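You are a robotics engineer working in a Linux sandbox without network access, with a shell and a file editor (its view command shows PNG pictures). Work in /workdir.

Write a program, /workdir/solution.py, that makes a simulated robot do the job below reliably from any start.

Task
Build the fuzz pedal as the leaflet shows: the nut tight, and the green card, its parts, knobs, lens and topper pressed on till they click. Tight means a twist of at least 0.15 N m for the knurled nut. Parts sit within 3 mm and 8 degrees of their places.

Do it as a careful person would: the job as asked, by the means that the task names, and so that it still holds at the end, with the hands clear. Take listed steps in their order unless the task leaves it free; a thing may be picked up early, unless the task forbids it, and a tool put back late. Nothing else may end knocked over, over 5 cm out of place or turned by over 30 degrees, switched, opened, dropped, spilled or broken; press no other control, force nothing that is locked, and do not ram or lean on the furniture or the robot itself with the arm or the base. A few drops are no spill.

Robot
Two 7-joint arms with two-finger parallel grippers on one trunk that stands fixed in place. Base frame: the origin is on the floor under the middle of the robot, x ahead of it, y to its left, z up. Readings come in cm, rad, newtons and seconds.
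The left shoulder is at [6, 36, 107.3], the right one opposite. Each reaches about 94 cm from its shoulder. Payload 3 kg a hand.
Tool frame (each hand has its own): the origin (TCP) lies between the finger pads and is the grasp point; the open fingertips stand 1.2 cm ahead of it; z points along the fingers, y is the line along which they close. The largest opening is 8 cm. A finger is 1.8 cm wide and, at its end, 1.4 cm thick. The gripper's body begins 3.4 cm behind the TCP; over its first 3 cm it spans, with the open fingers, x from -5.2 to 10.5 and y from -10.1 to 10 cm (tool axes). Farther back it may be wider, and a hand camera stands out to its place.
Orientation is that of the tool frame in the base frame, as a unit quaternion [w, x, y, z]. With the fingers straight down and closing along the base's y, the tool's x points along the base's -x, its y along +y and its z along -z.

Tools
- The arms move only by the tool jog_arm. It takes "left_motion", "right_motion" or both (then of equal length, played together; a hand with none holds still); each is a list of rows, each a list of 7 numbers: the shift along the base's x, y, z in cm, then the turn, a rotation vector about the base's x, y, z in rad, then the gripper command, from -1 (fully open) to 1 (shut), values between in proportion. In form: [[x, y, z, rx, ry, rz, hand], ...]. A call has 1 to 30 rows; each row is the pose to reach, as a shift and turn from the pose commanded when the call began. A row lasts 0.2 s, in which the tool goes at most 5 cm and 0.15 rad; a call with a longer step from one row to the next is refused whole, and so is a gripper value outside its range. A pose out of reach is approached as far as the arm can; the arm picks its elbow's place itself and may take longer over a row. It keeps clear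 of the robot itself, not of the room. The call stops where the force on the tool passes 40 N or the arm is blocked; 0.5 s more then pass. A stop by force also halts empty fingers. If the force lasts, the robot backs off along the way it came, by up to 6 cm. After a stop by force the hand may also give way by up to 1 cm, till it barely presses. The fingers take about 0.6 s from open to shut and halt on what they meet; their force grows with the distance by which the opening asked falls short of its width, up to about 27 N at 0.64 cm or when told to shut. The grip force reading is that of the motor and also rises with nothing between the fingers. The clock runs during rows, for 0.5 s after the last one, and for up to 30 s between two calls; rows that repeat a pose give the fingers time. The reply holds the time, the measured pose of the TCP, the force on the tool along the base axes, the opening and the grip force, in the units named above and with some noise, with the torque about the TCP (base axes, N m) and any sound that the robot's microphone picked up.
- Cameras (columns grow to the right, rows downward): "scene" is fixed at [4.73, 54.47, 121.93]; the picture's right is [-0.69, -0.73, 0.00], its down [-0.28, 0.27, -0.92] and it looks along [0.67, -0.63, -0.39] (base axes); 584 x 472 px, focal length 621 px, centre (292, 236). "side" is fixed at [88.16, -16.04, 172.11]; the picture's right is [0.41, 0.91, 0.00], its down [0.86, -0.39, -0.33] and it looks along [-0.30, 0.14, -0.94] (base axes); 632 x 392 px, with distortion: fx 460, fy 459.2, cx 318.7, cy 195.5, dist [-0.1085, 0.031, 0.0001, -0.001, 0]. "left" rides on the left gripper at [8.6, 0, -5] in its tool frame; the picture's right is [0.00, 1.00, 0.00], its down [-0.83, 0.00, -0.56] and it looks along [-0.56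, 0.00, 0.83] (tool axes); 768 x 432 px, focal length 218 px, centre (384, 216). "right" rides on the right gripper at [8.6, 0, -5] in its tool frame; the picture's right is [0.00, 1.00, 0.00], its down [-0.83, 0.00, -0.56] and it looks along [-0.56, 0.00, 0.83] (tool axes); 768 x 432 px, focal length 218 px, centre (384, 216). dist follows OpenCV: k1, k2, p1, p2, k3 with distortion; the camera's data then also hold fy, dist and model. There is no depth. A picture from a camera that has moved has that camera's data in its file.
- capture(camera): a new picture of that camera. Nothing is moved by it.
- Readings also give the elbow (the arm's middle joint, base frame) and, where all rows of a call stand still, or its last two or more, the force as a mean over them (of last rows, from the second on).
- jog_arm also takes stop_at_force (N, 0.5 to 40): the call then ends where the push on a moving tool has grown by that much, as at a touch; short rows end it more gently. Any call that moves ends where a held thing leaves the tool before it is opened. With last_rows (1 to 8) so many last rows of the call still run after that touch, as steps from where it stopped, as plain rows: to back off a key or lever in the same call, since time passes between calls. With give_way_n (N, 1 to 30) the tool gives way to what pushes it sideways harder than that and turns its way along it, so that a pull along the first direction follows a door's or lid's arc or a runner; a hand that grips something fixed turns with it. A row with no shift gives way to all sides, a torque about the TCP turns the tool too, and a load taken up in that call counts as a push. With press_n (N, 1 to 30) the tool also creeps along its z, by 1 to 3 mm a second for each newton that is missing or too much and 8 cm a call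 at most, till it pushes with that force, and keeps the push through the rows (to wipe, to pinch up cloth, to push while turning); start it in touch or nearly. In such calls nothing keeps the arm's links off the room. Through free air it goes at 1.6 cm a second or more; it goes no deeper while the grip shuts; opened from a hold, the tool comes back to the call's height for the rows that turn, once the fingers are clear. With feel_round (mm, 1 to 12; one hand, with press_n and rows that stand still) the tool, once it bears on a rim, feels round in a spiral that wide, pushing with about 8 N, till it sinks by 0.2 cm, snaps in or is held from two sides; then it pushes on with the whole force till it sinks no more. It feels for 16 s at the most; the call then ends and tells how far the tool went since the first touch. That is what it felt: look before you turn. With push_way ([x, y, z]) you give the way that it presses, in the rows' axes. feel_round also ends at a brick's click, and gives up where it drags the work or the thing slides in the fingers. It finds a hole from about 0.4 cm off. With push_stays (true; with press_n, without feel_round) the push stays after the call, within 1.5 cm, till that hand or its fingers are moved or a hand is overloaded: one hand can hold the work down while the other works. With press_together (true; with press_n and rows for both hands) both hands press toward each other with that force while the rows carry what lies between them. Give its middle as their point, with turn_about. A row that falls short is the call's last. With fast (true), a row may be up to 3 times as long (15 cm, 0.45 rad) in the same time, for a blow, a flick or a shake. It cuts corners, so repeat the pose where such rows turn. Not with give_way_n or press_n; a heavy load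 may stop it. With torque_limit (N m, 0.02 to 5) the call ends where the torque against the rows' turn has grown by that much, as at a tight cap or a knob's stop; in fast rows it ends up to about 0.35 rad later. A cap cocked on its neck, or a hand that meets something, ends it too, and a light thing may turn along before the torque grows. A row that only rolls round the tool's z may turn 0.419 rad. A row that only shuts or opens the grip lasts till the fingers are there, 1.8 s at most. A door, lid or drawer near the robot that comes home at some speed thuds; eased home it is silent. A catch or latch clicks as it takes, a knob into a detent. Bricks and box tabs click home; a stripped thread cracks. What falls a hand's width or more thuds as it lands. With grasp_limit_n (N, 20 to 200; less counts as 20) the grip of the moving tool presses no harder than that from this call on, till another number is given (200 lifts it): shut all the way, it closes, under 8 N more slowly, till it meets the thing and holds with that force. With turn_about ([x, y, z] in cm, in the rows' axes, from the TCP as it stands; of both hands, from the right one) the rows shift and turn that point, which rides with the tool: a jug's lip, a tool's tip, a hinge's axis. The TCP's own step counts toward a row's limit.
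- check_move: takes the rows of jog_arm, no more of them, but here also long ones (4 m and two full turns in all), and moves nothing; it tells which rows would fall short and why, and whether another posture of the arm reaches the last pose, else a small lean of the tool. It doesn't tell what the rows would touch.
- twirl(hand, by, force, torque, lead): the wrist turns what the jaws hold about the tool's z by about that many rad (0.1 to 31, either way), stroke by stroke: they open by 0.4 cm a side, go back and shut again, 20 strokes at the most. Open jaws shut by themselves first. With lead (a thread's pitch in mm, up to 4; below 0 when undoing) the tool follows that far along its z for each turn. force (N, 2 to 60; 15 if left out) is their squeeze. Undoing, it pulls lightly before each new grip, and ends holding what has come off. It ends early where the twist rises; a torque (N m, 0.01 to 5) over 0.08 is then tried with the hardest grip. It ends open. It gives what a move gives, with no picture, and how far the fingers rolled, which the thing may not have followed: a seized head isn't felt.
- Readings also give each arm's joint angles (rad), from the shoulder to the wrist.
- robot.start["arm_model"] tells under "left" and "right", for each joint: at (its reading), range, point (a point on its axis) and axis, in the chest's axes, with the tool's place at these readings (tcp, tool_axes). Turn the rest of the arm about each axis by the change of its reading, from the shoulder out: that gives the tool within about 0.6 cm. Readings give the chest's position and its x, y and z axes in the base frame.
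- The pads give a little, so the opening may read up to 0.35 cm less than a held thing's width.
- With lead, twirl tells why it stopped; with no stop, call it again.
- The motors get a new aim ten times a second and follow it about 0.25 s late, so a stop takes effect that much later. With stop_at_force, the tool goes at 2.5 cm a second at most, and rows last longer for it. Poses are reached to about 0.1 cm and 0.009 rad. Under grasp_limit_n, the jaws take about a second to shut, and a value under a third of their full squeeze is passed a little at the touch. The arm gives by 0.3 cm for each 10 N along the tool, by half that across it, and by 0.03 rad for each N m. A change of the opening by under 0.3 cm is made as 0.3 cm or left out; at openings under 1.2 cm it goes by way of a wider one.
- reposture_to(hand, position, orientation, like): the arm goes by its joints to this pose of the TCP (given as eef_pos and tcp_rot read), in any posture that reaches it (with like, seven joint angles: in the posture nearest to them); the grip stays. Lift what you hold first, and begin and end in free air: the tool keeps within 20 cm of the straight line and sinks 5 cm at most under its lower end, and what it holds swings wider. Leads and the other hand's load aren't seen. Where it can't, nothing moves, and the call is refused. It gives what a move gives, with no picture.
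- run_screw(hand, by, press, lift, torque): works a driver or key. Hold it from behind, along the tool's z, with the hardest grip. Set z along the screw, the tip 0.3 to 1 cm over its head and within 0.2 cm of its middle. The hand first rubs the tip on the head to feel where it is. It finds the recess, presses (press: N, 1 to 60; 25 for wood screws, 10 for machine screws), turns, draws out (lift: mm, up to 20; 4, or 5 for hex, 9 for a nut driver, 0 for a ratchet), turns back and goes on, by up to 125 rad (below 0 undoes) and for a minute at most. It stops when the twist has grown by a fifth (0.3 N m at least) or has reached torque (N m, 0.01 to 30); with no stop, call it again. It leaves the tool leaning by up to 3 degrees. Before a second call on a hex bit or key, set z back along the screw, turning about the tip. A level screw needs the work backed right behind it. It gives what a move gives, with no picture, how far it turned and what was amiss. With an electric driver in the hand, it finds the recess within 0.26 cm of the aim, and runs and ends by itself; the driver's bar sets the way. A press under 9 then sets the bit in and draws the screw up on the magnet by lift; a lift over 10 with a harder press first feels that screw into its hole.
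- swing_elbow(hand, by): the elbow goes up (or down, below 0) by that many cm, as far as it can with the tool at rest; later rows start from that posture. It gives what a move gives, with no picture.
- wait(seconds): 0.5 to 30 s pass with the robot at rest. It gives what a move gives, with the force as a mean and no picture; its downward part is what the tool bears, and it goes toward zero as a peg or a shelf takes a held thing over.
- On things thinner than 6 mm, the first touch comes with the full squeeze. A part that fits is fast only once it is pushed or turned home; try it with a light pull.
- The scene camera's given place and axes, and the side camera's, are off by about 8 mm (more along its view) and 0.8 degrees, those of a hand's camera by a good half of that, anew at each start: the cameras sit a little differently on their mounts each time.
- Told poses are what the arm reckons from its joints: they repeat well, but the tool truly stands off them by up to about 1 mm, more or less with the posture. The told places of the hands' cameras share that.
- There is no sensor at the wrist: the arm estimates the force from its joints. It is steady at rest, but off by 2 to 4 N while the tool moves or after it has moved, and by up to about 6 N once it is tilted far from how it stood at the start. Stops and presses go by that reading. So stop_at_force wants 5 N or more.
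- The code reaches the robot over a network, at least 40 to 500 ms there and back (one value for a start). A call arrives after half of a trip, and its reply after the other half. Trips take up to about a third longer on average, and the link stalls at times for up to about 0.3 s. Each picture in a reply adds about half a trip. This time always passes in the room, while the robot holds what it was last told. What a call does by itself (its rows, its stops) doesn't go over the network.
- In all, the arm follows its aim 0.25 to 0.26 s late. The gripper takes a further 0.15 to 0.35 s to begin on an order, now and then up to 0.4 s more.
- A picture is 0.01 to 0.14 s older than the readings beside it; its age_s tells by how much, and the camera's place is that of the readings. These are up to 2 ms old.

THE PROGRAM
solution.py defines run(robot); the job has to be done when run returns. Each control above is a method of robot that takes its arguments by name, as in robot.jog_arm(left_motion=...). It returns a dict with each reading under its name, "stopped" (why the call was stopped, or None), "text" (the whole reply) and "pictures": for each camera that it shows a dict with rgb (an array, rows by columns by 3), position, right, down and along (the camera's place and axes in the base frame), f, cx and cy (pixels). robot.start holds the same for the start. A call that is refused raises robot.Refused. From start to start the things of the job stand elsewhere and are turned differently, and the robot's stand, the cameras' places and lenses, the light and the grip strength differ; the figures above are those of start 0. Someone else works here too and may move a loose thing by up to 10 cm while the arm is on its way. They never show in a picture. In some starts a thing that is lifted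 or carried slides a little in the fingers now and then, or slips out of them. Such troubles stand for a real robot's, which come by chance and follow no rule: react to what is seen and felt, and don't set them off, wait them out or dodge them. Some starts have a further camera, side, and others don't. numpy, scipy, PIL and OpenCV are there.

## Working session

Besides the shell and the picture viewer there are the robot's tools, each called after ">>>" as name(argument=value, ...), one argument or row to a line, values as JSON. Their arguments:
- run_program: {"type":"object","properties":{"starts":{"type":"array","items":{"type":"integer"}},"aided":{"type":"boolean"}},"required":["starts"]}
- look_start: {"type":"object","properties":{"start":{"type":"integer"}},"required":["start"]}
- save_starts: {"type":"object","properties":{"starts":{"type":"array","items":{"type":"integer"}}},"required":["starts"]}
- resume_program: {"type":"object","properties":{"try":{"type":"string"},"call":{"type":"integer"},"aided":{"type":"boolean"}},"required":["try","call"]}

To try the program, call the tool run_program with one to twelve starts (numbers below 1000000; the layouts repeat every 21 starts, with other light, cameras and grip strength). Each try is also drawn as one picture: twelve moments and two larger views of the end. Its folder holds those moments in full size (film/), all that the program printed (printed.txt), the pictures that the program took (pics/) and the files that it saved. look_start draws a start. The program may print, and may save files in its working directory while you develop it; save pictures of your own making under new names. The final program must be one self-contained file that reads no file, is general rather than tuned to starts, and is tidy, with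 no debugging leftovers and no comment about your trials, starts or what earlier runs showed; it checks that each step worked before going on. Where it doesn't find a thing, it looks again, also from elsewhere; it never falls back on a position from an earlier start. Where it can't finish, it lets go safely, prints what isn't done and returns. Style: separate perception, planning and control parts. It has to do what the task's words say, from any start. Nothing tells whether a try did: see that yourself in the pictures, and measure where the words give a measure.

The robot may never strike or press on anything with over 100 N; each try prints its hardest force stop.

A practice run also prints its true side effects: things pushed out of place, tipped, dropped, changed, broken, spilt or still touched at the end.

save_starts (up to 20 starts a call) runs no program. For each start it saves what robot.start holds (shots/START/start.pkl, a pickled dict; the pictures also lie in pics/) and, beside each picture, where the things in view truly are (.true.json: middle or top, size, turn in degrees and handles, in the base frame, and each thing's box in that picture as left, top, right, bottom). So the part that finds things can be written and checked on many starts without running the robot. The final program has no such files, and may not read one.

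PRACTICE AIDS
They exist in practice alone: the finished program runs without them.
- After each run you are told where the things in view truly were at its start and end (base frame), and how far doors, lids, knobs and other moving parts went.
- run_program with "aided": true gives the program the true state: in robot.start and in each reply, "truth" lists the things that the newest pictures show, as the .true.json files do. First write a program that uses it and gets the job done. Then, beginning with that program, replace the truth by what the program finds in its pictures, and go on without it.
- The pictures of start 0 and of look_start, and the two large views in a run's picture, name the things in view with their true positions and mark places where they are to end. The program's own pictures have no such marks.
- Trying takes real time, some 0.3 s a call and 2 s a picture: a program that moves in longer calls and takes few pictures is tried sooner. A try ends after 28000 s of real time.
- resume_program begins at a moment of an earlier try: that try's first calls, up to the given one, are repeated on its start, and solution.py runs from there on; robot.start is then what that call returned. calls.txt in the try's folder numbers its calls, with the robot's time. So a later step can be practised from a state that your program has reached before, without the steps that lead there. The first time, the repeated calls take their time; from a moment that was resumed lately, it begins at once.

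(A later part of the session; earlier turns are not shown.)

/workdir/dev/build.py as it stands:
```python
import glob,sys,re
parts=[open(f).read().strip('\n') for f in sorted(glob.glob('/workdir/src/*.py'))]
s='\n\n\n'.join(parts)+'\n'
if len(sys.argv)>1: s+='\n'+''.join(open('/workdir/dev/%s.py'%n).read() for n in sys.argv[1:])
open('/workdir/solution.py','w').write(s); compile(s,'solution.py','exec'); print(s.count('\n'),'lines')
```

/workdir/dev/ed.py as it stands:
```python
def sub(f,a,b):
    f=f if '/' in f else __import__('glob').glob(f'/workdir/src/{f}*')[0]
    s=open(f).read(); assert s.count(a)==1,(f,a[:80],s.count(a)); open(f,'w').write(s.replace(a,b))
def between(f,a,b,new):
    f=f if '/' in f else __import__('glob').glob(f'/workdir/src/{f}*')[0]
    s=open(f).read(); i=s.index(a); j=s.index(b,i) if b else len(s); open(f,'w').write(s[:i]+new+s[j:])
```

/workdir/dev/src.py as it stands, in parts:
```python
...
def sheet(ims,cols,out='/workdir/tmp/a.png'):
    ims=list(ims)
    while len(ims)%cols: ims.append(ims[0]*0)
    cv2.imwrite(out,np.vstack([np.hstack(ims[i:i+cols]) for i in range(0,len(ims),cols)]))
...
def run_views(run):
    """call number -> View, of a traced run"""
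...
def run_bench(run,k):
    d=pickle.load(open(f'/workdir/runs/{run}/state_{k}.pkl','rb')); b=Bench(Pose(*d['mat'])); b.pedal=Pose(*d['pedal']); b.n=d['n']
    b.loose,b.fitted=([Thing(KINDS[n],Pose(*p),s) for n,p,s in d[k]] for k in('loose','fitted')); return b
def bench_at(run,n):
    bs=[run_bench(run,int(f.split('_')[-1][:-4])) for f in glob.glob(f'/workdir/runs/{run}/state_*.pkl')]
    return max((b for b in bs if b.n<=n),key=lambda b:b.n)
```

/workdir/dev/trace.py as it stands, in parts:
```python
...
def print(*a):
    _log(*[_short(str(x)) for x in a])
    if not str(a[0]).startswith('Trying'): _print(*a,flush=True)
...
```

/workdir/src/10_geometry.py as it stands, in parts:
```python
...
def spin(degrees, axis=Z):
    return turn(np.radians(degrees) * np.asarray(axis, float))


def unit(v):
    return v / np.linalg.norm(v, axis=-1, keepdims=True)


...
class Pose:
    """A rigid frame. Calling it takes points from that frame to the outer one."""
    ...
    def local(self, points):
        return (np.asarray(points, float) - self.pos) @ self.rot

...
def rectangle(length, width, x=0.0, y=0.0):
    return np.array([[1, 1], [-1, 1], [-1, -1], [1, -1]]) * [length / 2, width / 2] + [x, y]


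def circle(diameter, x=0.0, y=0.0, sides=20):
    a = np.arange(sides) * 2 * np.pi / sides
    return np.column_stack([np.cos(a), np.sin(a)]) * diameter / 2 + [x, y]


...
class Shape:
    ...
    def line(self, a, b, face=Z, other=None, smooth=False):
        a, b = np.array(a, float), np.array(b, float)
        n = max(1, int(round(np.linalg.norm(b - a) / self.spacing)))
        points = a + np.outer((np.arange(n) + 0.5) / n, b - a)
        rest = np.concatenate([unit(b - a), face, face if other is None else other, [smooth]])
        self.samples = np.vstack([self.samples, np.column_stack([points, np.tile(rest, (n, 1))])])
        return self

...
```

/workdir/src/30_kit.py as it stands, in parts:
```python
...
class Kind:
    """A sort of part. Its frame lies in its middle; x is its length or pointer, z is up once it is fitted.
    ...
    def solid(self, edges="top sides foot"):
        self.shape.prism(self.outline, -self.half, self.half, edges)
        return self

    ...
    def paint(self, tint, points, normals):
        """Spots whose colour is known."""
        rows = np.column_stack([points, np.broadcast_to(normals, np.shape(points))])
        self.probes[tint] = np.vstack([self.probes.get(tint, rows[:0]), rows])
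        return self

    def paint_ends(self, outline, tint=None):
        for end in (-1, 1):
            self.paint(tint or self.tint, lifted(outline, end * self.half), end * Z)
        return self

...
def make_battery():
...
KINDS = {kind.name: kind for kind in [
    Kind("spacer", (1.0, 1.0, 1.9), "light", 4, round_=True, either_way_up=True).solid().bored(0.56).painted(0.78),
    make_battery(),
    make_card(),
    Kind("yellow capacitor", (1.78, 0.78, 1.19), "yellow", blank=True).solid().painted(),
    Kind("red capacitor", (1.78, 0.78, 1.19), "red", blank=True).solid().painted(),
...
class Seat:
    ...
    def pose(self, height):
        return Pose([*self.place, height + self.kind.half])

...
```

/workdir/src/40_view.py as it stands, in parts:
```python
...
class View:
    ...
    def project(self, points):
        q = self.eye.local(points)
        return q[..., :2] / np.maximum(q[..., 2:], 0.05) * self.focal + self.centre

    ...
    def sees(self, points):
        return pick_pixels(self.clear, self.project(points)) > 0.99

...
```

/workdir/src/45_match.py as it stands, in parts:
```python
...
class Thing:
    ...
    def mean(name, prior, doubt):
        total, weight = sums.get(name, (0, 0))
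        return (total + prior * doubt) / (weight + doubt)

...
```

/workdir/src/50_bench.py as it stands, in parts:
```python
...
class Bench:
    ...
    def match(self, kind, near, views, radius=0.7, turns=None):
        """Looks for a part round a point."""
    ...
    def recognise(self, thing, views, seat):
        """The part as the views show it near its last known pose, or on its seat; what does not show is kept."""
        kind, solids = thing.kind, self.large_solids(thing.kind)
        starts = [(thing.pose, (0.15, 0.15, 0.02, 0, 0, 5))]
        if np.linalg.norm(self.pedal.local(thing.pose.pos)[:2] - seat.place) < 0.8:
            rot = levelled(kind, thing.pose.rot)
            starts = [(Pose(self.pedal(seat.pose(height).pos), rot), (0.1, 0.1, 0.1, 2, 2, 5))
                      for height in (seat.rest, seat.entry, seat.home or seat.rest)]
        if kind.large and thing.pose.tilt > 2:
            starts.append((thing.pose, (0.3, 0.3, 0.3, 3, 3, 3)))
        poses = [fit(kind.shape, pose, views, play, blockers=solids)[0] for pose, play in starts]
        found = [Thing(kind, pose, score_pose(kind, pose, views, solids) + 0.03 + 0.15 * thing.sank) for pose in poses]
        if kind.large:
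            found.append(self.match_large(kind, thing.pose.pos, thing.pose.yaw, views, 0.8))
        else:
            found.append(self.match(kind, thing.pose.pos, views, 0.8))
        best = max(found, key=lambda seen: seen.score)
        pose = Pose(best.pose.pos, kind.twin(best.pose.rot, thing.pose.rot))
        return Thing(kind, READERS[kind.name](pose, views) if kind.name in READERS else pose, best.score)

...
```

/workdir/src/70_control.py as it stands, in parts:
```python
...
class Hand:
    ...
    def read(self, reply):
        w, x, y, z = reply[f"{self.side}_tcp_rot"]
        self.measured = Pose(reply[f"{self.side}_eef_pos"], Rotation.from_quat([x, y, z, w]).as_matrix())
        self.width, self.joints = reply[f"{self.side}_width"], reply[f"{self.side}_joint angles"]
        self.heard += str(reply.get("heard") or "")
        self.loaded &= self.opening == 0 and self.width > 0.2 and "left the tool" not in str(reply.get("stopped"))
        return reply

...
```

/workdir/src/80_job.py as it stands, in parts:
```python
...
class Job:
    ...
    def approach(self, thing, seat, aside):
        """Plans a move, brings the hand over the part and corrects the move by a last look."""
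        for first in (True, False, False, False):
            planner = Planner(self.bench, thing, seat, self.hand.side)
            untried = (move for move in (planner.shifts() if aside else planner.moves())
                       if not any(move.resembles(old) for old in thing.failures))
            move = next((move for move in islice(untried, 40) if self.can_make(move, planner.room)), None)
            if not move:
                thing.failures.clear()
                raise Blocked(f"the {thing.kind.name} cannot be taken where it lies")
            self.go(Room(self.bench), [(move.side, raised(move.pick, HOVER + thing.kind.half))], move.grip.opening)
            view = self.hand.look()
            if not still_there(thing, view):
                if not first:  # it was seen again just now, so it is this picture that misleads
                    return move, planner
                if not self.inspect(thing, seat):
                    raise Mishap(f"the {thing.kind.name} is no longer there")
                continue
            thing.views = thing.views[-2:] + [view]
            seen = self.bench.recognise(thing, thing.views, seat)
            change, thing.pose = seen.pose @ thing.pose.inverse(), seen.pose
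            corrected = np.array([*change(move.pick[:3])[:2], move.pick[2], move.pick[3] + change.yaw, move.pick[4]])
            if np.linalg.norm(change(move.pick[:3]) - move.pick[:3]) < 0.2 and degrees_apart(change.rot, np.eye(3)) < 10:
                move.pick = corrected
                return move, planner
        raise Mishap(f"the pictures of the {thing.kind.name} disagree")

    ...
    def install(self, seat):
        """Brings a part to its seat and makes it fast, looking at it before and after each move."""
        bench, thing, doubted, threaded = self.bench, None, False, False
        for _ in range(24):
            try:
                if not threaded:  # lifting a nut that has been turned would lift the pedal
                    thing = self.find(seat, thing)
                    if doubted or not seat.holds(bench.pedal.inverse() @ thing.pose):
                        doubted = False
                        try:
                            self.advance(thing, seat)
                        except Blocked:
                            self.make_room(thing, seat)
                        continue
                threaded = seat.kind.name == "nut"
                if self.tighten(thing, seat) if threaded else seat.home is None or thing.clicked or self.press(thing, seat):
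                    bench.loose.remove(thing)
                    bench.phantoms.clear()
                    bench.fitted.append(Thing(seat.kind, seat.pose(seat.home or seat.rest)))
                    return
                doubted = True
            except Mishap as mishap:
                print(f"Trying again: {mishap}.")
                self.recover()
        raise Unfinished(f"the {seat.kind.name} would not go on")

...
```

View /workdir/tmp/a.png

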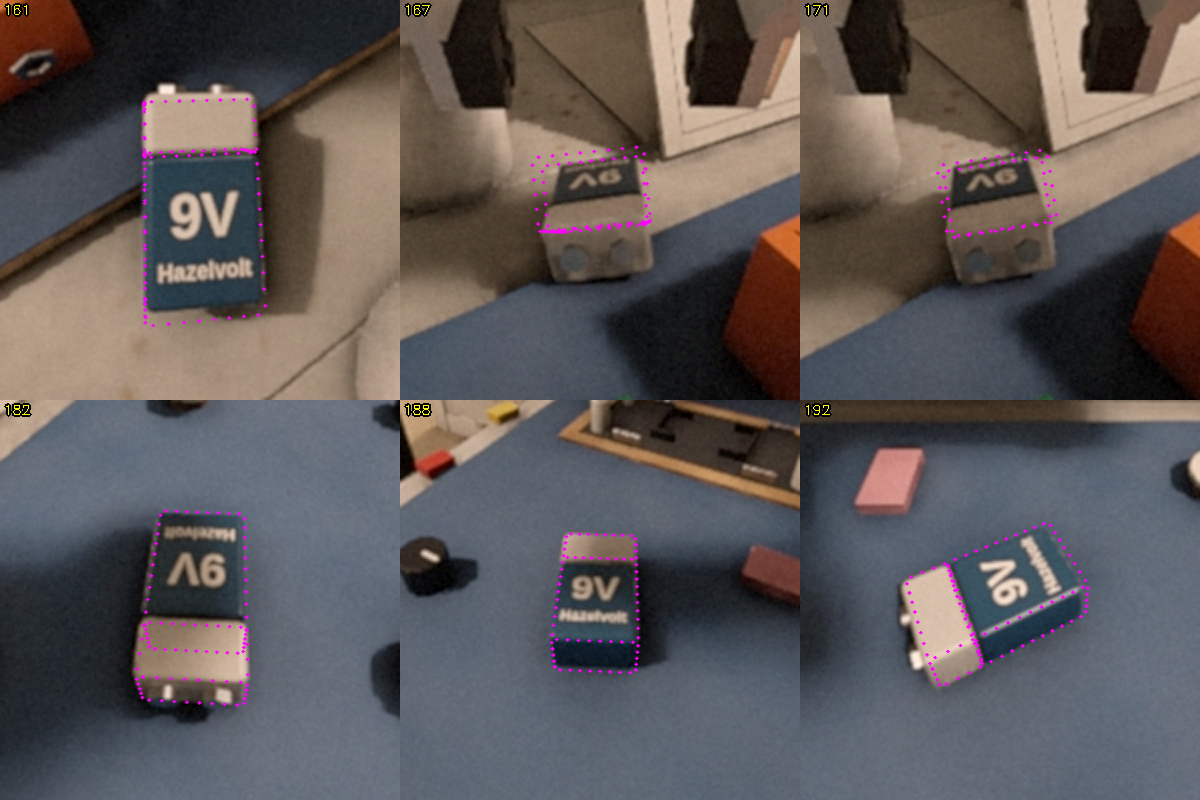

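```bash
cd /workdir && cat dev/cases.py; cat > tmp/v1.py <<'E'
exec(open('/workdir/dev/src.py').read())
k=KINDS['battery']; tops=[];sides=[];ends=[]
def plane(v,pose,o,a,b,ha,hb,ppc=60):
    A=np.arange(-ha,ha,1/ppc); Bb=np.arange(hb,-hb,-1/ppc)
    P=pose(np.array(o)+A[None,:,None]*np.array(a)+Bb[:,None,None]*np.array(b))
    return cv2.remap(v.raw,*v.project(P).astype(np.float32).transpose(2,0,1),cv2.INTER_CUBIC)[...,::-1].astype(np.float32)
for d in sorted(glob.glob('/workdir/runs/03[0567]_start*')):
    run=d.split('/')[-1]
    try: V=run_views(run); a,b=run_bench(run,4).n,run_bench(run,5).n
    except Exception as e: continue
    for n in [n for n in V.list if a<n<b]:
        v=V[n]; T=[x for x in v.truth or [] if 'battery' in x['name']]
        if not T or T[0]['tilt']>0: continue
        T=T[0]; pose=Pose(T['centre'],spin(T['yaw']+90)); e=unit(pose.local(v.eye.pos))
        if not v.sees(pose(k.shape.corners[0])).all(): continue
        if e[2]>0.75: tops.append(plane(v,pose,[0,0,.85],X,Y,3,2))
        if abs(e[1])>0.45: sides.append(plane(v,pose,[0,1.29*np.sign(e[1]),0],X,Z,3,2))
        if e[0]>0.45: ends.append(plane(v,pose,[2.05,0,0],Y,Z,3,2))
print(len(tops),len(sides),len(ends),T)
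ims=[]
for L in (tops,sides,ends):
    m=np.mean([x/x.mean() for x in L],0); a=np.clip(m*100,0,255).astype(np.uint8)
    for i in range(-6,7):
        for j in range(-4,5): cv2.circle(a,(180+30*i,120+30*j),1,(255,0,255),-1)
    ims.append(cv2.resize(a,None,fx=1.4,fy=1.4))
sheet(ims,3)
m=np.mean([x/x.mean() for x in tops],0)
for name,prof,h in (('x',m[[55,60,180,185]].mean(0),3),('y',m[:,50:65].mean(1),2)):
    g=np.linalg.norm(np.gradient(prof,axis=0),axis=1); print(name,[(round(i/60-h,2),round(g[i],3)) for i in range(1,len(g)-1) if g[i]>=g[i-1] and g[i]>g[i+1] and g[i]>0.012])
E
python3 tmp/v1.py
```

```text
# cases(name): per run, the close views of a part while it lay where it first lay: (tag, views, survey views, truth, bench)
import os
def cases(name,runs=None):
    out=[]
    for d in sorted(glob.glob('/workdir/runs/0[2-9]*_start*/views.pkl')):
        run=d.split('/')[-2]; vs=pickle.load(open(d,'rb'))
        if len(vs[0])<5 or not os.path.exists(d[:-9]+'state_0.pkl') or runs and not any(r in run for r in runs): continue
        V=run_views(run); n0=run_bench(run,0).n; T=[]
        for v in vs:
            if v[0]<=n0: T+=[t for t in v[4] or [] if name in t['name'] and not any(np.linalg.norm(np.subtract(t['centre'],u['centre']))<.3 for u in T)]
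        for t in T:
            c=np.array(t['centre']); near=[v[0] for v in vs if v[0]>n0 and np.linalg.norm(np.array(v[3][0])-c)<13 and any(name in u['name'] and np.linalg.norm(u['centre']-c)<.15 and abs(u['tilt']-t['tilt'])<5 for u in v[4] or [])]
            near=[n for n in near if V[n].sees(c[None])[0] and np.linalg.norm(V[n].eye.pos-c)<15.5]
            if near: out.append((run,[V[n] for n in near],[V[n] for n in V.list if n<=n0][2:],t,bench_at(run,near[0])))
    return out
def old_cases(name):
    out=[]
    for f in RUNS:
        V,T,m=load(f); B=Bench(Pose(m)); a,b,p,q,L=pickle.load(open(f[:-8]+'/bench.pkl','rb')) if os.path.exists(f[:-8]+'/bench.pkl') else (m,np.eye(3),m,np.eye(3),[])
        B=Bench(Pose(a,b)); B.pedal=Pose(p,q); B.loose=[Thing(KINDS[n],Pose(x,r),s) for n,x,r,s in L]
        for i,v in enumerate(V):
            if v.tag.startswith('nadir') and name in v.tag:
                _,n,x,y=v.tag.split(':'); t=min([t for t in T if t['name']==n],key=lambda t:abs(t['centre'][0]-float(x))+abs(t['centre'][1]-float(y)))
                out.append((f.split('/')[-2],[u for u in V[i:i+2] if u.tag.endswith(v.tag[5:])],[u for u in V if u.tag=='survey'],t,B))
    return out
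94 17 13 {'name': 'pedal battery', 'centre': [54.2, -7.0, 77.2], 'size': [2.6, 4.8, 1.8], 'yaw': -89.0, 'tilt': 0, 'foot_top_z': [76.3, 78.0]}
x [(-2.52, np.float32(0.017)), (-2.45, np.float32(0.044)), (-2.35, np.float32(0.046)), (-1.8, np.float32(0.148)), (-1.7, np.float32(0.024)), (-1.58, np.float32(0.016)), (-1.47, np.float32(0.133)), (0.8, np.float32(0.224)), (2.15, np.float32(0.218)), (2.2, np.float32(0.237)), (2.38, np.float32(0.015))]
y [(-1.87, np.float32(0.016)), (-1.63, np.float32(0.018)), (-1.53, np.float32(0.013)), (-1.35, np.float32(0.066)), (-1.2, np.float32(0.022)), (-1.12, np.float32(0.066)), (1.13, np.float32(0.032)), (1.27, np.float32(0.062)), (1.37, np.float32(0.067)), (1.97, np.float32(0.025))]
```

View /workdir/tmp/a.png

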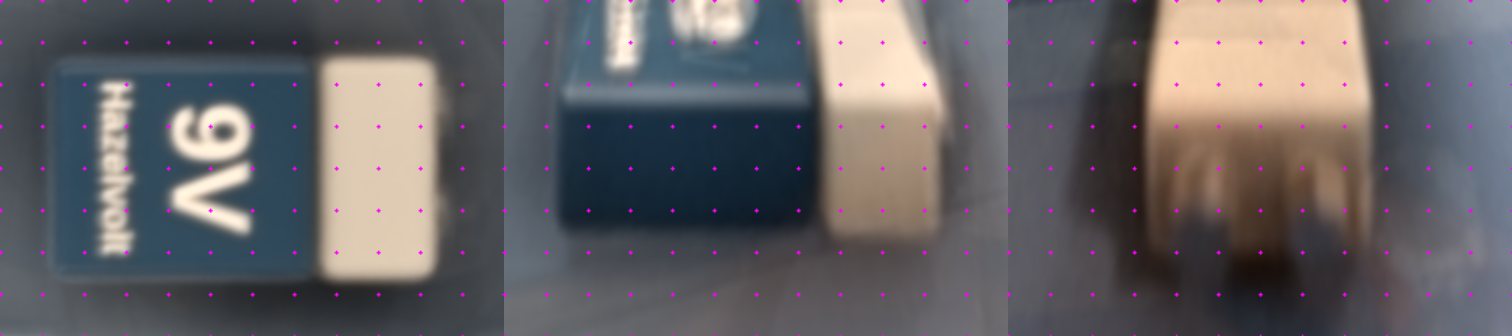

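```bash
cd /workdir && export OMP_NUM_THREADS=1 OPENBLAS_NUM_THREADS=1; timeout 280 python3 dev/t_cases.py battery | tail -12 | cut -c1-170; cat > tmp/e.py <<'E'
exec(open('/workdir/dev/ed.py').read())
between('30','def make_battery','def make_card','''def make_battery():
    kind = Kind("battery", (4.56, 2.58, 1.7), "blue", keyed=True, blank=True).solid()
    kind.paint_ends(rectangle(1.6, 1.9, -0.3)).paint_ends(rectangle(0.55, 1.6, 1.58), "light")
    kind.paint_ends(rectangle(1.6, 1.9, -0.3), "navy")
    for side in (-1, 1):
        kind.shape.line([0.9, -1.29, 0.85 * side], [0.9, 1.29, 0.85 * side], side * Z)  # the seam of the white end
        kind.shape.line([0.9, 1.29 * side, -0.85], [0.9, 1.29 * side, 0.85], side * Y)
        kind.paint("blue", [[x, 1.29 * side, 0] for x in (-1.6, -0.6, 0.4)], side * Y)
        kind.paint("light", [[1.6, 1.29 * side, 0]], side * Y)
    return kind


''')
E
python3 tmp/e.py; timeout 280 python3 dev/t_cases.py battery | tail -12 | cut -c1-170
```

```text
Traceback (most recent call last):
  File "/workdir/dev/t_cases.py", line 7, in <module>
    for run,vs,S,t,B in cases(name)+old_cases(name):
                        ~~~~~^^^^^^
  File "<string>", line 14, in cases
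  File "<string>", line 61, in bench_at
ValueError: invalid literal for int() with base 10: 'drop'
Traceback (most recent call last):
  File "/workdir/dev/t_cases.py", line 7, in <module>
    for run,vs,S,t,B in cases(name)+old_cases(name):
                        ~~~~~^^^^^^
  File "<string>", line 14, in cases
  File "<string>", line 61, in bench_at
ValueError: invalid literal for int() with base 10: 'drop'
```

```bash
cd /workdir && export OMP_NUM_THREADS=1 OPENBLAS_NUM_THREADS=1; sed -i "s#state_\*.pkl')\]#state_[0-9]*.pkl')]#" dev/src.py; cat > tmp/old.py <<'E'
_s=open('/workdir/keep/src_037/30_kit.py').read(); exec(_s[_s.index('def make_battery'):_s.index('def make_card')]); KINDS['battery']=make_battery()
E
(X=tmp/old.py timeout 500 python3 dev/t_cases.py battery > tmp/r1.txt 2>&1 &); timeout 500 python3 dev/t_cases.py battery > tmp/r2.txt 2>&1; sleep 10; tail -n 14 tmp/r1.txt tmp/r2.txt | cut -c1-170; wc -l tmp/r?.txt
```

```text
==> tmp/r1.txt <==
  battery 035_start96 [-9.3 36.7 -0.1] t0 s0.74 d0.12 y0 t0 | s-1.00 d0.06 y113 t0 | s0.75 d0.14 y2 t0
  battery 036_start101 [ 0.4 26.1  0.9] t0 s0.73 d0.14 y1 t0 | s0.49 d0.28 y4 t0 | s0.54 d0.30 y3 t0
  battery 036_start111 [-1.1 31.7  0.9] t0 s0.46 d0.16 y0 t0 | s0.63 d0.20 y0 t0 | s0.51 d0.25 y5 t0
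  battery 036_start113 [11.3 14.4  0.6] t18 s0.56 d0.20 y0 t1 | s0.72 d0.34 y0 t3 | s0.78 d0.33 y0 t4
  battery 036_start115 [-5.4 39.8 -0.1] t0 s0.88 d0.14 y1 t0 | s0.90 d0.19 y0 t0 | s0.77 d0.34 y0 t0
  battery 037_start113 [11.3 14.4  0.6] t18 s0.49 d0.23 y0 t0 | s0.73 d0.36 y0 t3 | s0.48 d0.33 y0 t13
  battery 037_start117 [-9.2 36.7 -0.1] t0 s0.73 d0.11 y1 t0 | s0.49 d0.35 y3 t0 | s0.89 d0.14 y0 t0
  battery 037_start118 [-3.6 34.8  0.3] t28 s0.67 d0.14 y0 t2 | s0.64 d0.23 y0 t8 | s0.82 d0.08 y0 t3
  battery 037_start120 [-10.2  18.6   0.9] t0 s0.57 d0.25 y1 t0 | s0.39 d0.30 y1 t0 | s0.49 d0.24 y1 t0
  battery 017_start10 [-5.4 39.7 -0.1] t0 s0.84 d0.13 y1 t0 | s0.83 d0.14 y0 t0 | s0.49 d0.24 y2 t0
  battery 018_start47 [-9.5 28.4  0.9] t0 s0.61 d0.16 y1 t0 | s0.48 d0.23 y1 t0 | s0.50 d0.23 y1 t0
  battery 018_start54 [-9.3 36.7 -0.1] t0 s0.66 d0.10 y1 t0 | s0.57 d0.27 y5 t0 | s0.51 d0.30 y0 t0
  battery 018_start59 [ 0.3 25.9  0.9] t0 s0.63 d0.10 y1 t0 | s0.58 d0.29 y0 t0 | s0.61 d0.28 y1 t0
battery 53 score min/10/50 [0.42 0.47 0.67] [-1.    0.21  0.58] [0.07 0.43 0.62] d90 [0.23 0.36 0.33] yaw90 [1.1 6.4 1.8] 0.63s

==> tmp/r2.txt <==
  battery 027_start14 [ 3.4 36.5 -0.1] t0 s0.97 d0.08 y0 t0 | s0.75 d0.26 y0 t0 | s0.85 d0.09 y1 t0
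  battery 027_start18 [ 9.1 32.4  0.9] t0 s0.98 d0.13 y0 t0 | s0.28 d0.27 y5 t0 | s0.35 d0.12 y2 t0
  battery 027_start20 [-10.3  23.4   0.9] t0 s0.89 d0.10 y0 t0 | s0.09 d1.69 y101 t90 | s0.55 d0.17 y0 t0
  battery 030_start71 [11.5 14.3  0.6] t18 s0.62 d0.17 y0 t1 | s0.93 d0.20 y0 t7 | s0.89 d0.27 y0 t5
  battery 030_start83 [-10.5  23.6   0.9] t0 s1.07 d0.13 y0 t0 | s0.10 d1.61 y149 t90 | s0.59 d0.14 y0 t0
  battery 032_start93 [10.9 25.7  0.8] t23 s0.64 d0.23 y0 t1 | s0.10 d0.23 y0 t23 | s0.16 d0.23 y0 t25
  battery 032_start94 [-5.4 39.9 -0.1] t0 s0.94 d0.14 y0 t0 | s0.15 d0.72 y179 t90 | s0.83 d0.11 y0 t0
  battery 035_start96 [-9.3 36.7 -0.1] t0 s0.88 d0.14 y0 t0 | s-1.00 d0.06 y113 t0 | s0.74 d0.17 y2 t0
  battery 036_start111 [-1.1 31.7  0.9] t0 s0.74 d0.09 y0 t0 | s0.80 d0.16 y0 t0 | s0.64 d0.18 y5 t0
  battery 037_start118 [-3.6 34.8  0.3] t28 s0.73 d0.07 y0 t2 | s0.78 d0.22 y0 t9 | s0.82 d0.12 y0 t11
  battery 037_start120 [-10.2  18.6   0.9] t0 s0.76 d0.15 y1 t0 | s0.54 d0.24 y1 t0 | s0.70 d0.22 y0 t0
  battery 018_start42 [ 8.1 28.1  0.9] t0 s1.00 d0.08 y1 t0 | s0.74 d0.30 y0 t0 | s1.00 d0.08 y1 t0
battery 53 score min/10/50 [0.57 0.64 0.81] [-1.    0.29  0.76] [0.16 0.54 0.77] d90 [0.16 0.26 0.18] yaw90 [1.  3.1 1.4] 0.60s
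  28 tmp/r1.txt
  13 tmp/r2.txt
  41 total
```

```bash
cd /workdir && cat > tmp/e.py <<'E'
exec(open('/workdir/dev/ed.py').read())
sub('50','''            found.append(self.match(kind, thing.pose.pos, views, 0.8))
''','''            found += [self.match(kind, thing.pose.pos, views, radius) for radius in {0.8, max(0.8, kind.radius - 0.7)}]
''')
sub('80','''        for first in (True, False, False, False):
''','''        doubted = False
        for _ in range(4):
''')
sub('80','''                if not first:  # it was seen again just now, so it is this picture that misleads
                    return move, planner
''','''                if doubted:  # it was seen again just now, so it is this picture that misleads
                    return move, planner
                doubted = True
''')
E
python3 tmp/e.py; python3 dev/build.py trace
```

```text
2240 lines
```

>>> run_program(
  starts=[121,122,123,124,125,126,127,128],
  aided=true,
)

```text
start 121: the program ran to its end; ended at 1583 s after 672 calls; force stops 0; side effects: none; picture: runs/038_start121/film.png
truly, at the start (base frame, cm): pedal battery middle [51.3, 44.9, 75.9], turned 172.0 degrees; board spacer middle [59.3, 32.6, 76.9], turned -119.0 degrees; board spacer middle [61.4, 35.2, 75.9], turned 173.0 degrees; board spacer middle [58.7, 28.3, 76.9], turned -68.0 degrees; board spacer middle [62.0, 39.4, 75.5], turned 95.0 degrees; pedal cover middle [43.0, 18.8, 77.8], turned -94.0 degrees; switch washer middle [55.0, -13.5, 77.0], turned -90.0 degrees; pedal circuit card middle [49.2, 27.2, 78.8], turned -90.0 degrees; chip middle [58.8, 8.6, 76.4], turned -107.0 degrees; film capacitor middle [49.4, -0.5, 76.6], turned -90.0 degrees; film capacitor middle [37.8, 6.5, 75.4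], turned -176.0 degrees; knurled nut middle [52.6, -18.1, 76.4], turned 71.0 degrees; pedal knob middle [42.7, -21.9, 76.7], turned 15.0 degrees; pedal knob middle [50.1, -24.4, 76.7], turned -100.0 degrees; pedal knob middle [36.5, -10.3, 75.9], turned 92.0 degrees; lamp lens middle [38.0, -16.7, 75.5], turned -94.0 degrees
truly, at the end (base frame, cm): pedal battery middle [49.2, 7.9, 77.2], turned -90.0 degrees; board spacer middle [54.9, 10.0, 77.2], turned -120.0 degrees; board spacer middle [43.7, 5.9, 77.2], turned 156.0 degrees; board spacer middle [54.8, 6.0, 77.2], turned -68.0 degrees; pedal cover middle [49.3, 7.9, 78.2], turned -90.0 degrees; switch washer middle [45.1, 7.9, 80.1], turned -90.0 degrees; pedal circuit card middle [49.3, 7.9, 80.1], turned -90.0 degrees; chip middle [48.3, 9.4, 78.8], turned -90.0 degrees; film capacitor middle [49.6, 6.2, 79.0], turned -90.0 degrees; film capacitor middle [47.2, 6.2, 79.0], turned -90.0 degrees; knurled nut middle [45.1, 7.9, 80.7], turned 52.0 degrees; pedal knob middle [53.9, 9.3, 80.9], turned -90.0 degrees; pedal knob middle [51.3, 7.9, 80.9], turned -90.0 degrees; pedal knob middle [53.9, 6.5, 80.9], turned -90.0 degrees; lamp lens middle [48.3, 7.9, 80.6], turned -94.0 degrees; switch topper middle [45.1, 7.9, 82.0], turned -154.0 degrees
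The pedal is built.

start 122: the program ran to its end; ended at 1512 s after 756 calls; force stops 0; side effects: none; picture: runs/038_start122/film.png
truly, at the start (base frame, cm): pedal battery middle [64.6, 24.0, 76.9], turned 10.0 degrees; board spacer middle [74.7, 32.6, 75.9], turned -169.0 degrees; board spacer middle [76.7, 12.8, 75.9], turned -1.0 degrees; board spacer middle [68.9, 31.9, 75.9], turned -86.0 degrees; board spacer middle [72.2, 21.5, 76.9], turned -128.0 degrees; pedal cover middle [64.2, 8.8, 77.8], turned -90.0 degrees; switch washer middle [70.0, -23.5, 77.0], turned -90.0 degrees; pedal circuit card middle [64.2, 17.2, 78.8], turned -90.0 degrees; chip middle [76.7, -15.9, 75.4], turned 7.0 degrees; film capacitor middle [70.4, -28.0, 76.4], turned -24.0 degrees; film capacitor middle [60.5, -34.9, 76.4], turned -85.0 degrees; knurled nut middle [53.1, -19.6, 76.1], turned 148.0 degrees; pedal knob middle [54.7, -31.5, 76.7], turned 68.0 degrees; pedal knob middle [51.7, -3.8, 75.9], turned 99.0 degrees; pedal knob middle [73.6, -34.1, 76.7], turned -149.0 degrees; lamp lens middle [61.4, -27.5, 76.5], turned 17.0 degrees
truly, at the end (base frame, cm): pedal battery middle [64.3, -1.9, 77.2], turned -90.0 degrees; board spacer middle [58.7, 0.0, 77.2], turned 146.0 degrees; board spacer middle [58.6, -3.9, 77.2], turned -86.0 degrees; pedal cover middle [64.3, -2.0, 78.2], turned -90.0 degrees; switch washer middle [60.1, -1.9, 80.1], turned -91.0 degrees; pedal circuit card middle [64.3, -2.0, 80.1], turned -90.0 degrees; chip middle [63.3, -0.5, 78.8], turned -90.0 degrees; film capacitor middle [64.6, -3.7, 79.0], turned -90.0 degrees; film capacitor middle [62.2, -3.7, 79.0], turned 90.0 degrees; knurled nut middle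 [60.1, -1.9, 80.7], turned 136.0 degrees; pedal knob middle [68.9, -0.6, 80.9], turned -90.0 degrees; pedal knob middle [68.9, -3.4, 80.9], turned -90.0 degrees; pedal knob middle [66.3, -2.0, 80.9], turned -89.0 degrees; lamp lens middle [63.3, -2.0, 80.6], turned 16.0 degrees; switch topper middle [60.1, -1.9, 82.0], turned -99.0 degrees
The pedal is built.

start 123: the program ran to its end; ended at 1716 s after 727 calls; force stops 0; side effects: none; picture: runs/038_start123/film.png
truly, at the start (base frame, cm): pedal battery middle [73.3, 25.4, 76.9], turned 81.0 degrees; board spacer middle [77.9, 16.3, 75.9], turned 17.0 degrees; board spacer middle [58.5, 28.5, 75.9], turned -153.0 degrees; board spacer middle [56.0, 21.5, 76.9], turned -49.0 degrees; board spacer middle [61.3, 22.8, 76.9], turned 142.0 degrees; pedal cover middle [64.2, 3.8, 77.8], turned -90.0 degrees; switch washer middle [70.0, -28.5, 77.0], turned -90.0 degrees; pedal circuit card middle [64.2, 12.2, 78.8], turned -90.0 degrees; chip middle [58.9, -36.4, 76.4], turned 101.0 degrees; film capacitor middle [52.3, -21.4, 75.4], turned -160.0 degrees; film capacitor middle [63.8, -31.9, 76.4], turned 164.0 degrees; knurled nut middle [75.4, -37.8, 76.0], turned 10.0 degrees; pedal knob middle [73.4, -32.5, 76.7], turned -149.0 degrees; pedal knob middle [64.0, -36.2, 76.7], turned -25.0 degrees; pedal knob middle [60.5, -32.9, 76.7], turned -86.0 degrees; lamp lens middle [52.5, -9.2, 75.5], turned -121.0 degrees
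truly, at the end (base frame, cm): pedal battery middle [64.3, -7.0, 77.2], turned -90.0 degrees; board spacer middle [58.7, -5.0, 77.2], turned -80.0 degrees; board spacer middle [69.9, -5.0, 77.2], turned -63.0 degrees; board spacer middle [58.7, -9.0, 77.2], turned -175.0 degrees; pedal cover middle [64.3, -6.9, 78.2], turned -90.0 degrees; switch washer middle [60.1, -7.0, 80.1], turned -90.0 degrees; pedal circuit card middle [64.3, -7.0, 80.1], turned -90.0 degrees; chip middle [63.3, -5.5, 78.8], turned -89.0 degrees; film capacitor middle [64.6, -8.7, 79.0], turned -90.0 degrees; film capacitor middle [62.2, -8.7, 79.0], turned 90.0 degrees; knurled nut middle [60.1, -7.0, 80.7], turned -8.0 degrees; pedal knob middle [68.9, -5.6, 80.9], turned -90.0 degrees; pedal knob middle [66.3, -7.0, 80.9], turned -90.0 degrees; pedal knob middle [68.9, -8.4, 80.9], turned -90.0 degrees; lamp lens middle [63.3, -7.0, 80.6], turned -122.0 degrees; switch topper middle [60.1, -7.0, 82.0], turned -54.0 degrees
The pedal is built.

start 124: the program ran to its end; ended at 1677 s after 737 calls; force stops 0; side effects: none; picture: runs/038_start124/film.png
truly, at the start (base frame, cm): pedal battery middle [63.7, 31.4, 75.9], turned -25.0 degrees; board spacer middle [73.4, 19.4, 75.9], turned -141.0 degrees; board spacer middle [68.2, 10.7, 76.9], turned 178.0 degrees; board spacer middle [62.0, 22.0, 76.9], turned 144.0 degrees; board spacer middle [56.7, 28.6, 75.9], turned -127.0 degrees; pedal cover middle [59.2, 3.8, 77.8], turned -90.0 degrees; switch washer middle [65.0, -28.5, 77.0], turned -90.0 degrees; pedal circuit card middle [59.2, 12.2, 78.8], turned -90.0 degrees; chip middle [56.1, -30.3, 76.4], turned -94.0 degrees; film capacitor middle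 [62.4, -34.7, 76.4], turned -130.0 degrees; film capacitor middle [49.6, -6.1, 76.4], turned 27.0 degrees; knurled nut middle [52.9, -37.4, 76.4], turned -68.0 degrees; pedal knob middle [65.0, -22.0, 76.7], turned -90.0 degrees; pedal knob middle [59.2, -22.0, 76.7], turned -90.0 degrees; pedal knob middle [52.3, -32.7, 76.7], turned -120.0 degrees; lamp lens middle [69.4, -34.2, 76.5], turned 34.0 degrees
truly, at the end (base frame, cm): pedal battery middle [59.3, -7.0, 77.2], turned -90.0 degrees; board spacer middle [53.7, -5.0, 77.2], turned -170.0 degrees; pedal cover middle [59.3, -7.0, 78.2], turned -90.0 degrees; switch washer middle [55.1, -7.0, 80.1], turned -90.0 degrees; pedal circuit card middle [59.3, -7.0, 80.1], turned -90.0 degrees; chip middle [58.3, -5.5, 78.8], turned -90.0 degrees; film capacitor middle [59.6, -8.7, 79.0], turned -90.0 degrees; film capacitor middle [57.2, -8.7, 79.0], turned 90.0 degrees; knurled nut middle [55.1, -7.0, 80.7], turned -84.0 degrees; pedal knob middle [63.9, -5.6, 80.9], turned -90.0 degrees; pedal knob middle [63.9, -8.4, 80.9], turned -89.0 degrees; pedal knob middle [61.3, -7.0, 80.9], turned -89.0 degrees; lamp lens middle [58.3, -7.0, 80.6], turned 35.0 degrees; switch topper middle [55.1, -7.0, 82.0], turned -116.0 degrees
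The pedal is built.

start 125: the program ran to its end; ended at 1577 s after 744 calls; force stops 0; side effects: none; picture: runs/038_start125/film.png
truly, at the start (base frame, cm): pedal battery middle [58.9, 16.5, 76.9], turned -81.0 degrees; board spacer middle [64.7, 23.1, 76.9], turned 0.0 degrees; board spacer middle [82.5, 10.2, 75.9], turned -90.0 degrees; board spacer middle [77.1, 11.0, 76.9], turned 5.0 degrees; board spacer middle [65.3, 27.7, 75.9], turned -150.0 degrees; pedal cover middle [69.2, 3.8, 77.8], turned -90.0 degrees; switch washer middle [75.0, -28.5, 77.0], turned -90.0 degrees; pedal circuit card middle [69.2, 12.2, 78.8], turned -90.0 degrees; chip middle [58.1, -18.7, 76.0], turned 151.0 degrees; film capacitor middle [59.6, -7.1, 76.4], turned 55.0 degrees; film capacitor middle [63.4, -15.5, 76.6], turned -90.0 degrees; knurled nut middle [59.1, -33.9, 76.4], turned 104.0 degrees; pedal knob middle [75.2, -33.8, 76.7], turned -177.0 degrees; pedal knob middle [61.8, -38.8, 76.7], turned 180.0 degrees; pedal knob middle [79.5, -35.9, 76.7], turned -53.0 degrees; lamp lens middle [76.1, -37.3, 76.5], turned 0.0 degrees
truly, at the end (base frame, cm): pedal battery middle [69.3, -6.9, 77.2], turned -90.0 degrees; board spacer middle [63.7, -9.0, 77.2], turned 0.0 degrees; board spacer middle [74.9, -4.9, 77.2], turned -104.0 degrees; board spacer middle [74.9, -8.9, 77.2], turned -23.0 degrees; board spacer middle [63.7, -5.0, 77.2], turned 166.0 degrees; pedal cover middle [69.3, -7.0, 78.2], turned -90.0 degrees; switch washer middle [65.0, -7.0, 80.1], turned -101.0 degrees; pedal circuit card middle [69.3, -7.0, 80.1], turned -90.0 degrees; chip middle [68.3, -5.5, 78.8], turned -90.0 degrees; film capacitor middle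 [69.6, -8.7, 79.0], turned 90.0 degrees; film capacitor middle [67.2, -8.7, 79.0], turned 90.0 degrees; knurled nut middle [65.1, -7.0, 80.7], turned 84.0 degrees; pedal knob middle [73.9, -8.4, 80.9], turned -90.0 degrees; pedal knob middle [71.3, -7.0, 80.9], turned -89.0 degrees; pedal knob middle [73.9, -5.6, 80.9], turned -90.0 degrees; lamp lens middle [68.3, -7.0, 80.6], turned 4.0 degrees
The pedal is built.

start 126: the program ran to its end; ended at 1510 s after 745 calls; force stops 0; side effects: none; picture: runs/038_start126/film.png
truly, at the start (base frame, cm): pedal battery middle [72.4, 21.3, 76.9], turned 8.0 degrees; board spacer middle [75.3, 13.0, 75.9], turned -28.0 degrees; board spacer middle [58.9, 27.6, 75.9], turned 53.0 degrees; board spacer middle [75.7, 26.8, 75.5], turned -73.0 degrees; board spacer middle [62.7, 29.9, 75.9], turned -2.0 degrees; pedal cover middle [63.2, 3.1, 77.8], turned 87.0 degrees; switch washer middle [70.0, -28.5, 77.0], turned -90.0 degrees; pedal circuit card middle [64.2, 12.2, 78.8], turned -90.0 degrees; chip middle [72.0, -31.8, 76.4], turned 117.0 degrees; film capacitor middle [67.8, -34.7, 76.4], turned 66.0 degrees; film capacitor middle [53.9, -24.8, 76.4], turned -163.0 degrees; knurled nut middle [56.3, -38.2, 76.4], turned 90.0 degrees; pedal knob middle [73.8, -36.5, 76.7], turned 92.0 degrees; pedal knob middle [64.2, -22.0, 76.7], turned -90.0 degrees; pedal knob middle [52.4, -31.7, 75.9], turned -92.0 degrees; lamp lens middle [61.4, -37.0, 76.5], turned -15.0 degrees
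truly, at the end (base frame, cm): pedal battery middle [64.3, -7.0, 77.2], turned -90.0 degrees; board spacer middle [69.9, -8.9, 77.2], turned -28.0 degrees; board spacer middle [58.7, -8.9, 77.2], turned -33.0 degrees; board spacer middle [58.7, -4.9, 77.2], turned -3.0 degrees; pedal cover middle [64.2, -6.9, 78.2], turned -90.0 degrees; switch washer middle [60.1, -7.0, 80.1], turned -90.0 degrees; pedal circuit card middle [64.3, -7.0, 80.1], turned -90.0 degrees; chip middle [63.3, -5.5, 78.8], turned -91.0 degrees; film capacitor middle [64.6, -8.7, 79.0], turned 90.0 degrees; film capacitor middle [62.2, -8.7, 79.0], turned 90.0 degrees; knurled nut middle [60.1, -7.0, 80.7], turned 70.0 degrees; pedal knob middle [66.3, -7.0, 80.9], turned -91.0 degrees; pedal knob middle [68.9, -8.4, 80.9], turned -90.0 degrees; pedal knob middle [68.9, -5.6, 80.9], turned -90.0 degrees; lamp lens middle [63.3, -7.0, 80.6], turned -15.0 degrees; switch topper middle [60.1, -7.0, 82.0], turned -6.0 degrees
The pedal is built.

start 127: the program ran to its end; ended at 1393 s after 654 calls; force stops 0; side effects: none; picture: runs/038_start127/film.png
truly, at the start (base frame, cm): pedal battery middle [71.1, 18.6, 76.9], turned -95.0 degrees; board spacer middle [53.1, 9.2, 75.9], turned -169.0 degrees; board spacer middle [54.9, 18.6, 76.9], turned 160.0 degrees; board spacer middle [73.1, 11.2, 76.9], turned -137.0 degrees; board spacer middle [57.1, 27.0, 75.9], turned 142.0 degrees; pedal cover middle [62.2, -4.3, 77.8], turned -90.0 degrees; switch washer middle [70.0, -33.5, 77.0], turned -90.0 degrees; pedal circuit card middle [64.2, 7.2, 78.8], turned -90.0 degrees; chip middle [53.8, -30.0, 76.4], turned -46.0 degrees; film capacitor middle [64.4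, -20.5, 76.6], turned -90.0 degrees; film capacitor middle [76.0, -25.9, 75.6], turned 7.0 degrees; knurled nut middle [58.3, -44.2, 76.4], turned 13.0 degrees; pedal knob middle [57.3, -36.0, 76.7], turned 53.0 degrees; pedal knob middle [52.3, -39.3, 75.7], turned 28.0 degrees; pedal knob middle [52.3, -19.9, 75.7], turned -121.0 degrees; lamp lens middle [64.7, -43.5, 76.5], turned 122.0 degrees
truly, at the end (base frame, cm): pedal battery middle [64.2, -12.0, 77.2], turned -90.0 degrees; board spacer middle [69.8, -14.0, 77.2], turned -169.0 degrees; board spacer middle [58.6, -14.0, 77.2], turned 159.0 degrees; pedal cover middle [64.2, -12.0, 78.2], turned -90.0 degrees; switch washer middle [60.0, -12.0, 80.1], turned -90.0 degrees; pedal circuit card middle [64.2, -12.0, 80.1], turned -90.0 degrees; chip middle [63.2, -10.5, 78.8], turned -90.0 degrees; film capacitor middle [64.5, -13.7, 79.0], turned -90.0 degrees; film capacitor middle [62.1, -13.7, 79.0], turned 90.0 degrees; knurled nut middle [60.0, -12.0, 80.7], turned -2.0 degrees; pedal knob middle [68.8, -10.6, 80.9], turned -90.0 degrees; pedal knob middle [66.2, -12.0, 80.9], turned -91.0 degrees; pedal knob middle [68.8, -13.4, 80.9], turned -90.0 degrees; lamp lens middle [63.2, -12.0, 80.6], turned 121.0 degrees; switch topper middle [60.0, -12.0, 82.0], turned -135.0 degrees
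The pedal is built.

start 128: the program ran to its end; ended at 1678 s after 822 calls; force stops 0; side effects: none; picture: runs/038_start128/film.png
truly, at the start (base frame, cm): pedal battery middle [62.6, 30.5, 76.9], turned -147.0 degrees; board spacer middle [58.2, 23.2, 76.9], turned -163.0 degrees; board spacer middle [65.4, 15.4, 75.9], turned 17.0 degrees; board spacer middle [44.2, 32.0, 75.9], turned -14.0 degrees; board spacer middle [47.5, 30.4, 76.9], turned 28.0 degrees; pedal cover middle [54.2, 8.8, 77.8], turned -90.0 degrees; switch washer middle [60.0, -23.5, 77.0], turned -90.0 degrees; pedal circuit card middle [54.2, 17.2, 78.8], turned -90.0 degrees; chip middle [64.3, -26.6, 76.4], turned 51.0 degrees; film capacitor middle [62.7, -30.4, 76.4], turned 158.0 degrees; film capacitor middle [57.5, -32.1, 76.4], turned 166.0 degrees; knurled nut middle [52.2, -28.4, 76.4], turned 71.0 degrees; pedal knob middle [60.0, -17.0, 76.7], turned -90.0 degrees; pedal knob middle [42.6, -15.5, 75.7], turned -20.0 degrees; pedal knob middle [41.6, -12.5, 75.9], turned -78.0 degrees; lamp lens middle [65.9, -12.1, 75.6], turned -92.0 degrees
truly, at the end (base frame, cm): pedal battery middle [54.2, -1.9, 77.2], turned -90.0 degrees; board spacer middle [59.8, 0.0, 77.2], turned -143.0 degrees; board spacer middle [59.9, -4.0, 77.2], turned 15.0 degrees; board spacer middle [48.7, 0.0, 77.2], turned -14.0 degrees; board spacer middle [48.7, -4.0, 77.2], turned -15.0 degrees; pedal cover middle [54.2, -2.0, 78.2], turned -90.0 degrees; switch washer middle [50.1, -1.9, 80.1], turned -91.0 degrees; pedal circuit card middle [54.3, -2.0, 80.1], turned -90.0 degrees; chip middle [53.3, -0.5, 78.8], turned -90.0 degrees; film capacitor middle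 [54.6, -3.7, 79.0], turned 90.0 degrees; film capacitor middle [52.2, -3.7, 79.0], turned 90.0 degrees; knurled nut middle [50.1, -2.0, 80.7], turned 56.0 degrees; pedal knob middle [58.9, -3.4, 80.9], turned -90.0 degrees; pedal knob middle [56.3, -2.0, 80.9], turned -90.0 degrees; pedal knob middle [58.9, -0.6, 80.9], turned -91.0 degrees; lamp lens middle [53.3, -2.0, 80.6], turned 42.0 degrees
The pedal is built.
```

```bash
cd /workdir && python3 dev/sum.py 038
```

```text
start121 OK cpu108 t1582 mem403 n672 | 
start122 OK cpu112 t1512 mem329 n756 | 6red@211[mmFmmF]:
start123 OK cpu100 t1716 mem377 n727 | 2spacer@103[mF]:NOT | 4battery@182[F]:feel | 9cover@402[F]:feel | 12knob@544[F]:SLIDE[0.0, -0.0, -0.3]@558
start124 OK cpu92 t1677 mem374 n737 | 7yellow@278[mmFmmmF]:
start125 OK cpu116 t1577 mem349 n744 | 8chip@320[mmFFmF]:SLIDE[0.0, -0.4, -0.1]@394; feel | 12knob@585[F]:NOT | 13knob@622[F]:feel | 14knob@651[F]:feel | 16lens@714[F]:SLIDE[0.1, -0.0, 0.3]@727
start126 OK cpu111 t1510 mem404 n745 | survey[]:missing [] low ['spacer (11.13,19.99,-0.04) s0.20'] | 6red@222[mmFmmF]: | 14knob@651[F]:NOT
start127 OK cpu107 t1393 mem380 n654 | 5card@169[F]:feel | 7yellow@229[mFmmmF]:
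start128 OK cpu132 t1678 mem348 n822 | survey[]:missing [] low ['spacer (11.14,17.43,-0.04) s0.18'] | 2spacer@95[mmF]:NOT x2; spacer is no longer there. | 16lens@715[mmmmF]:
```

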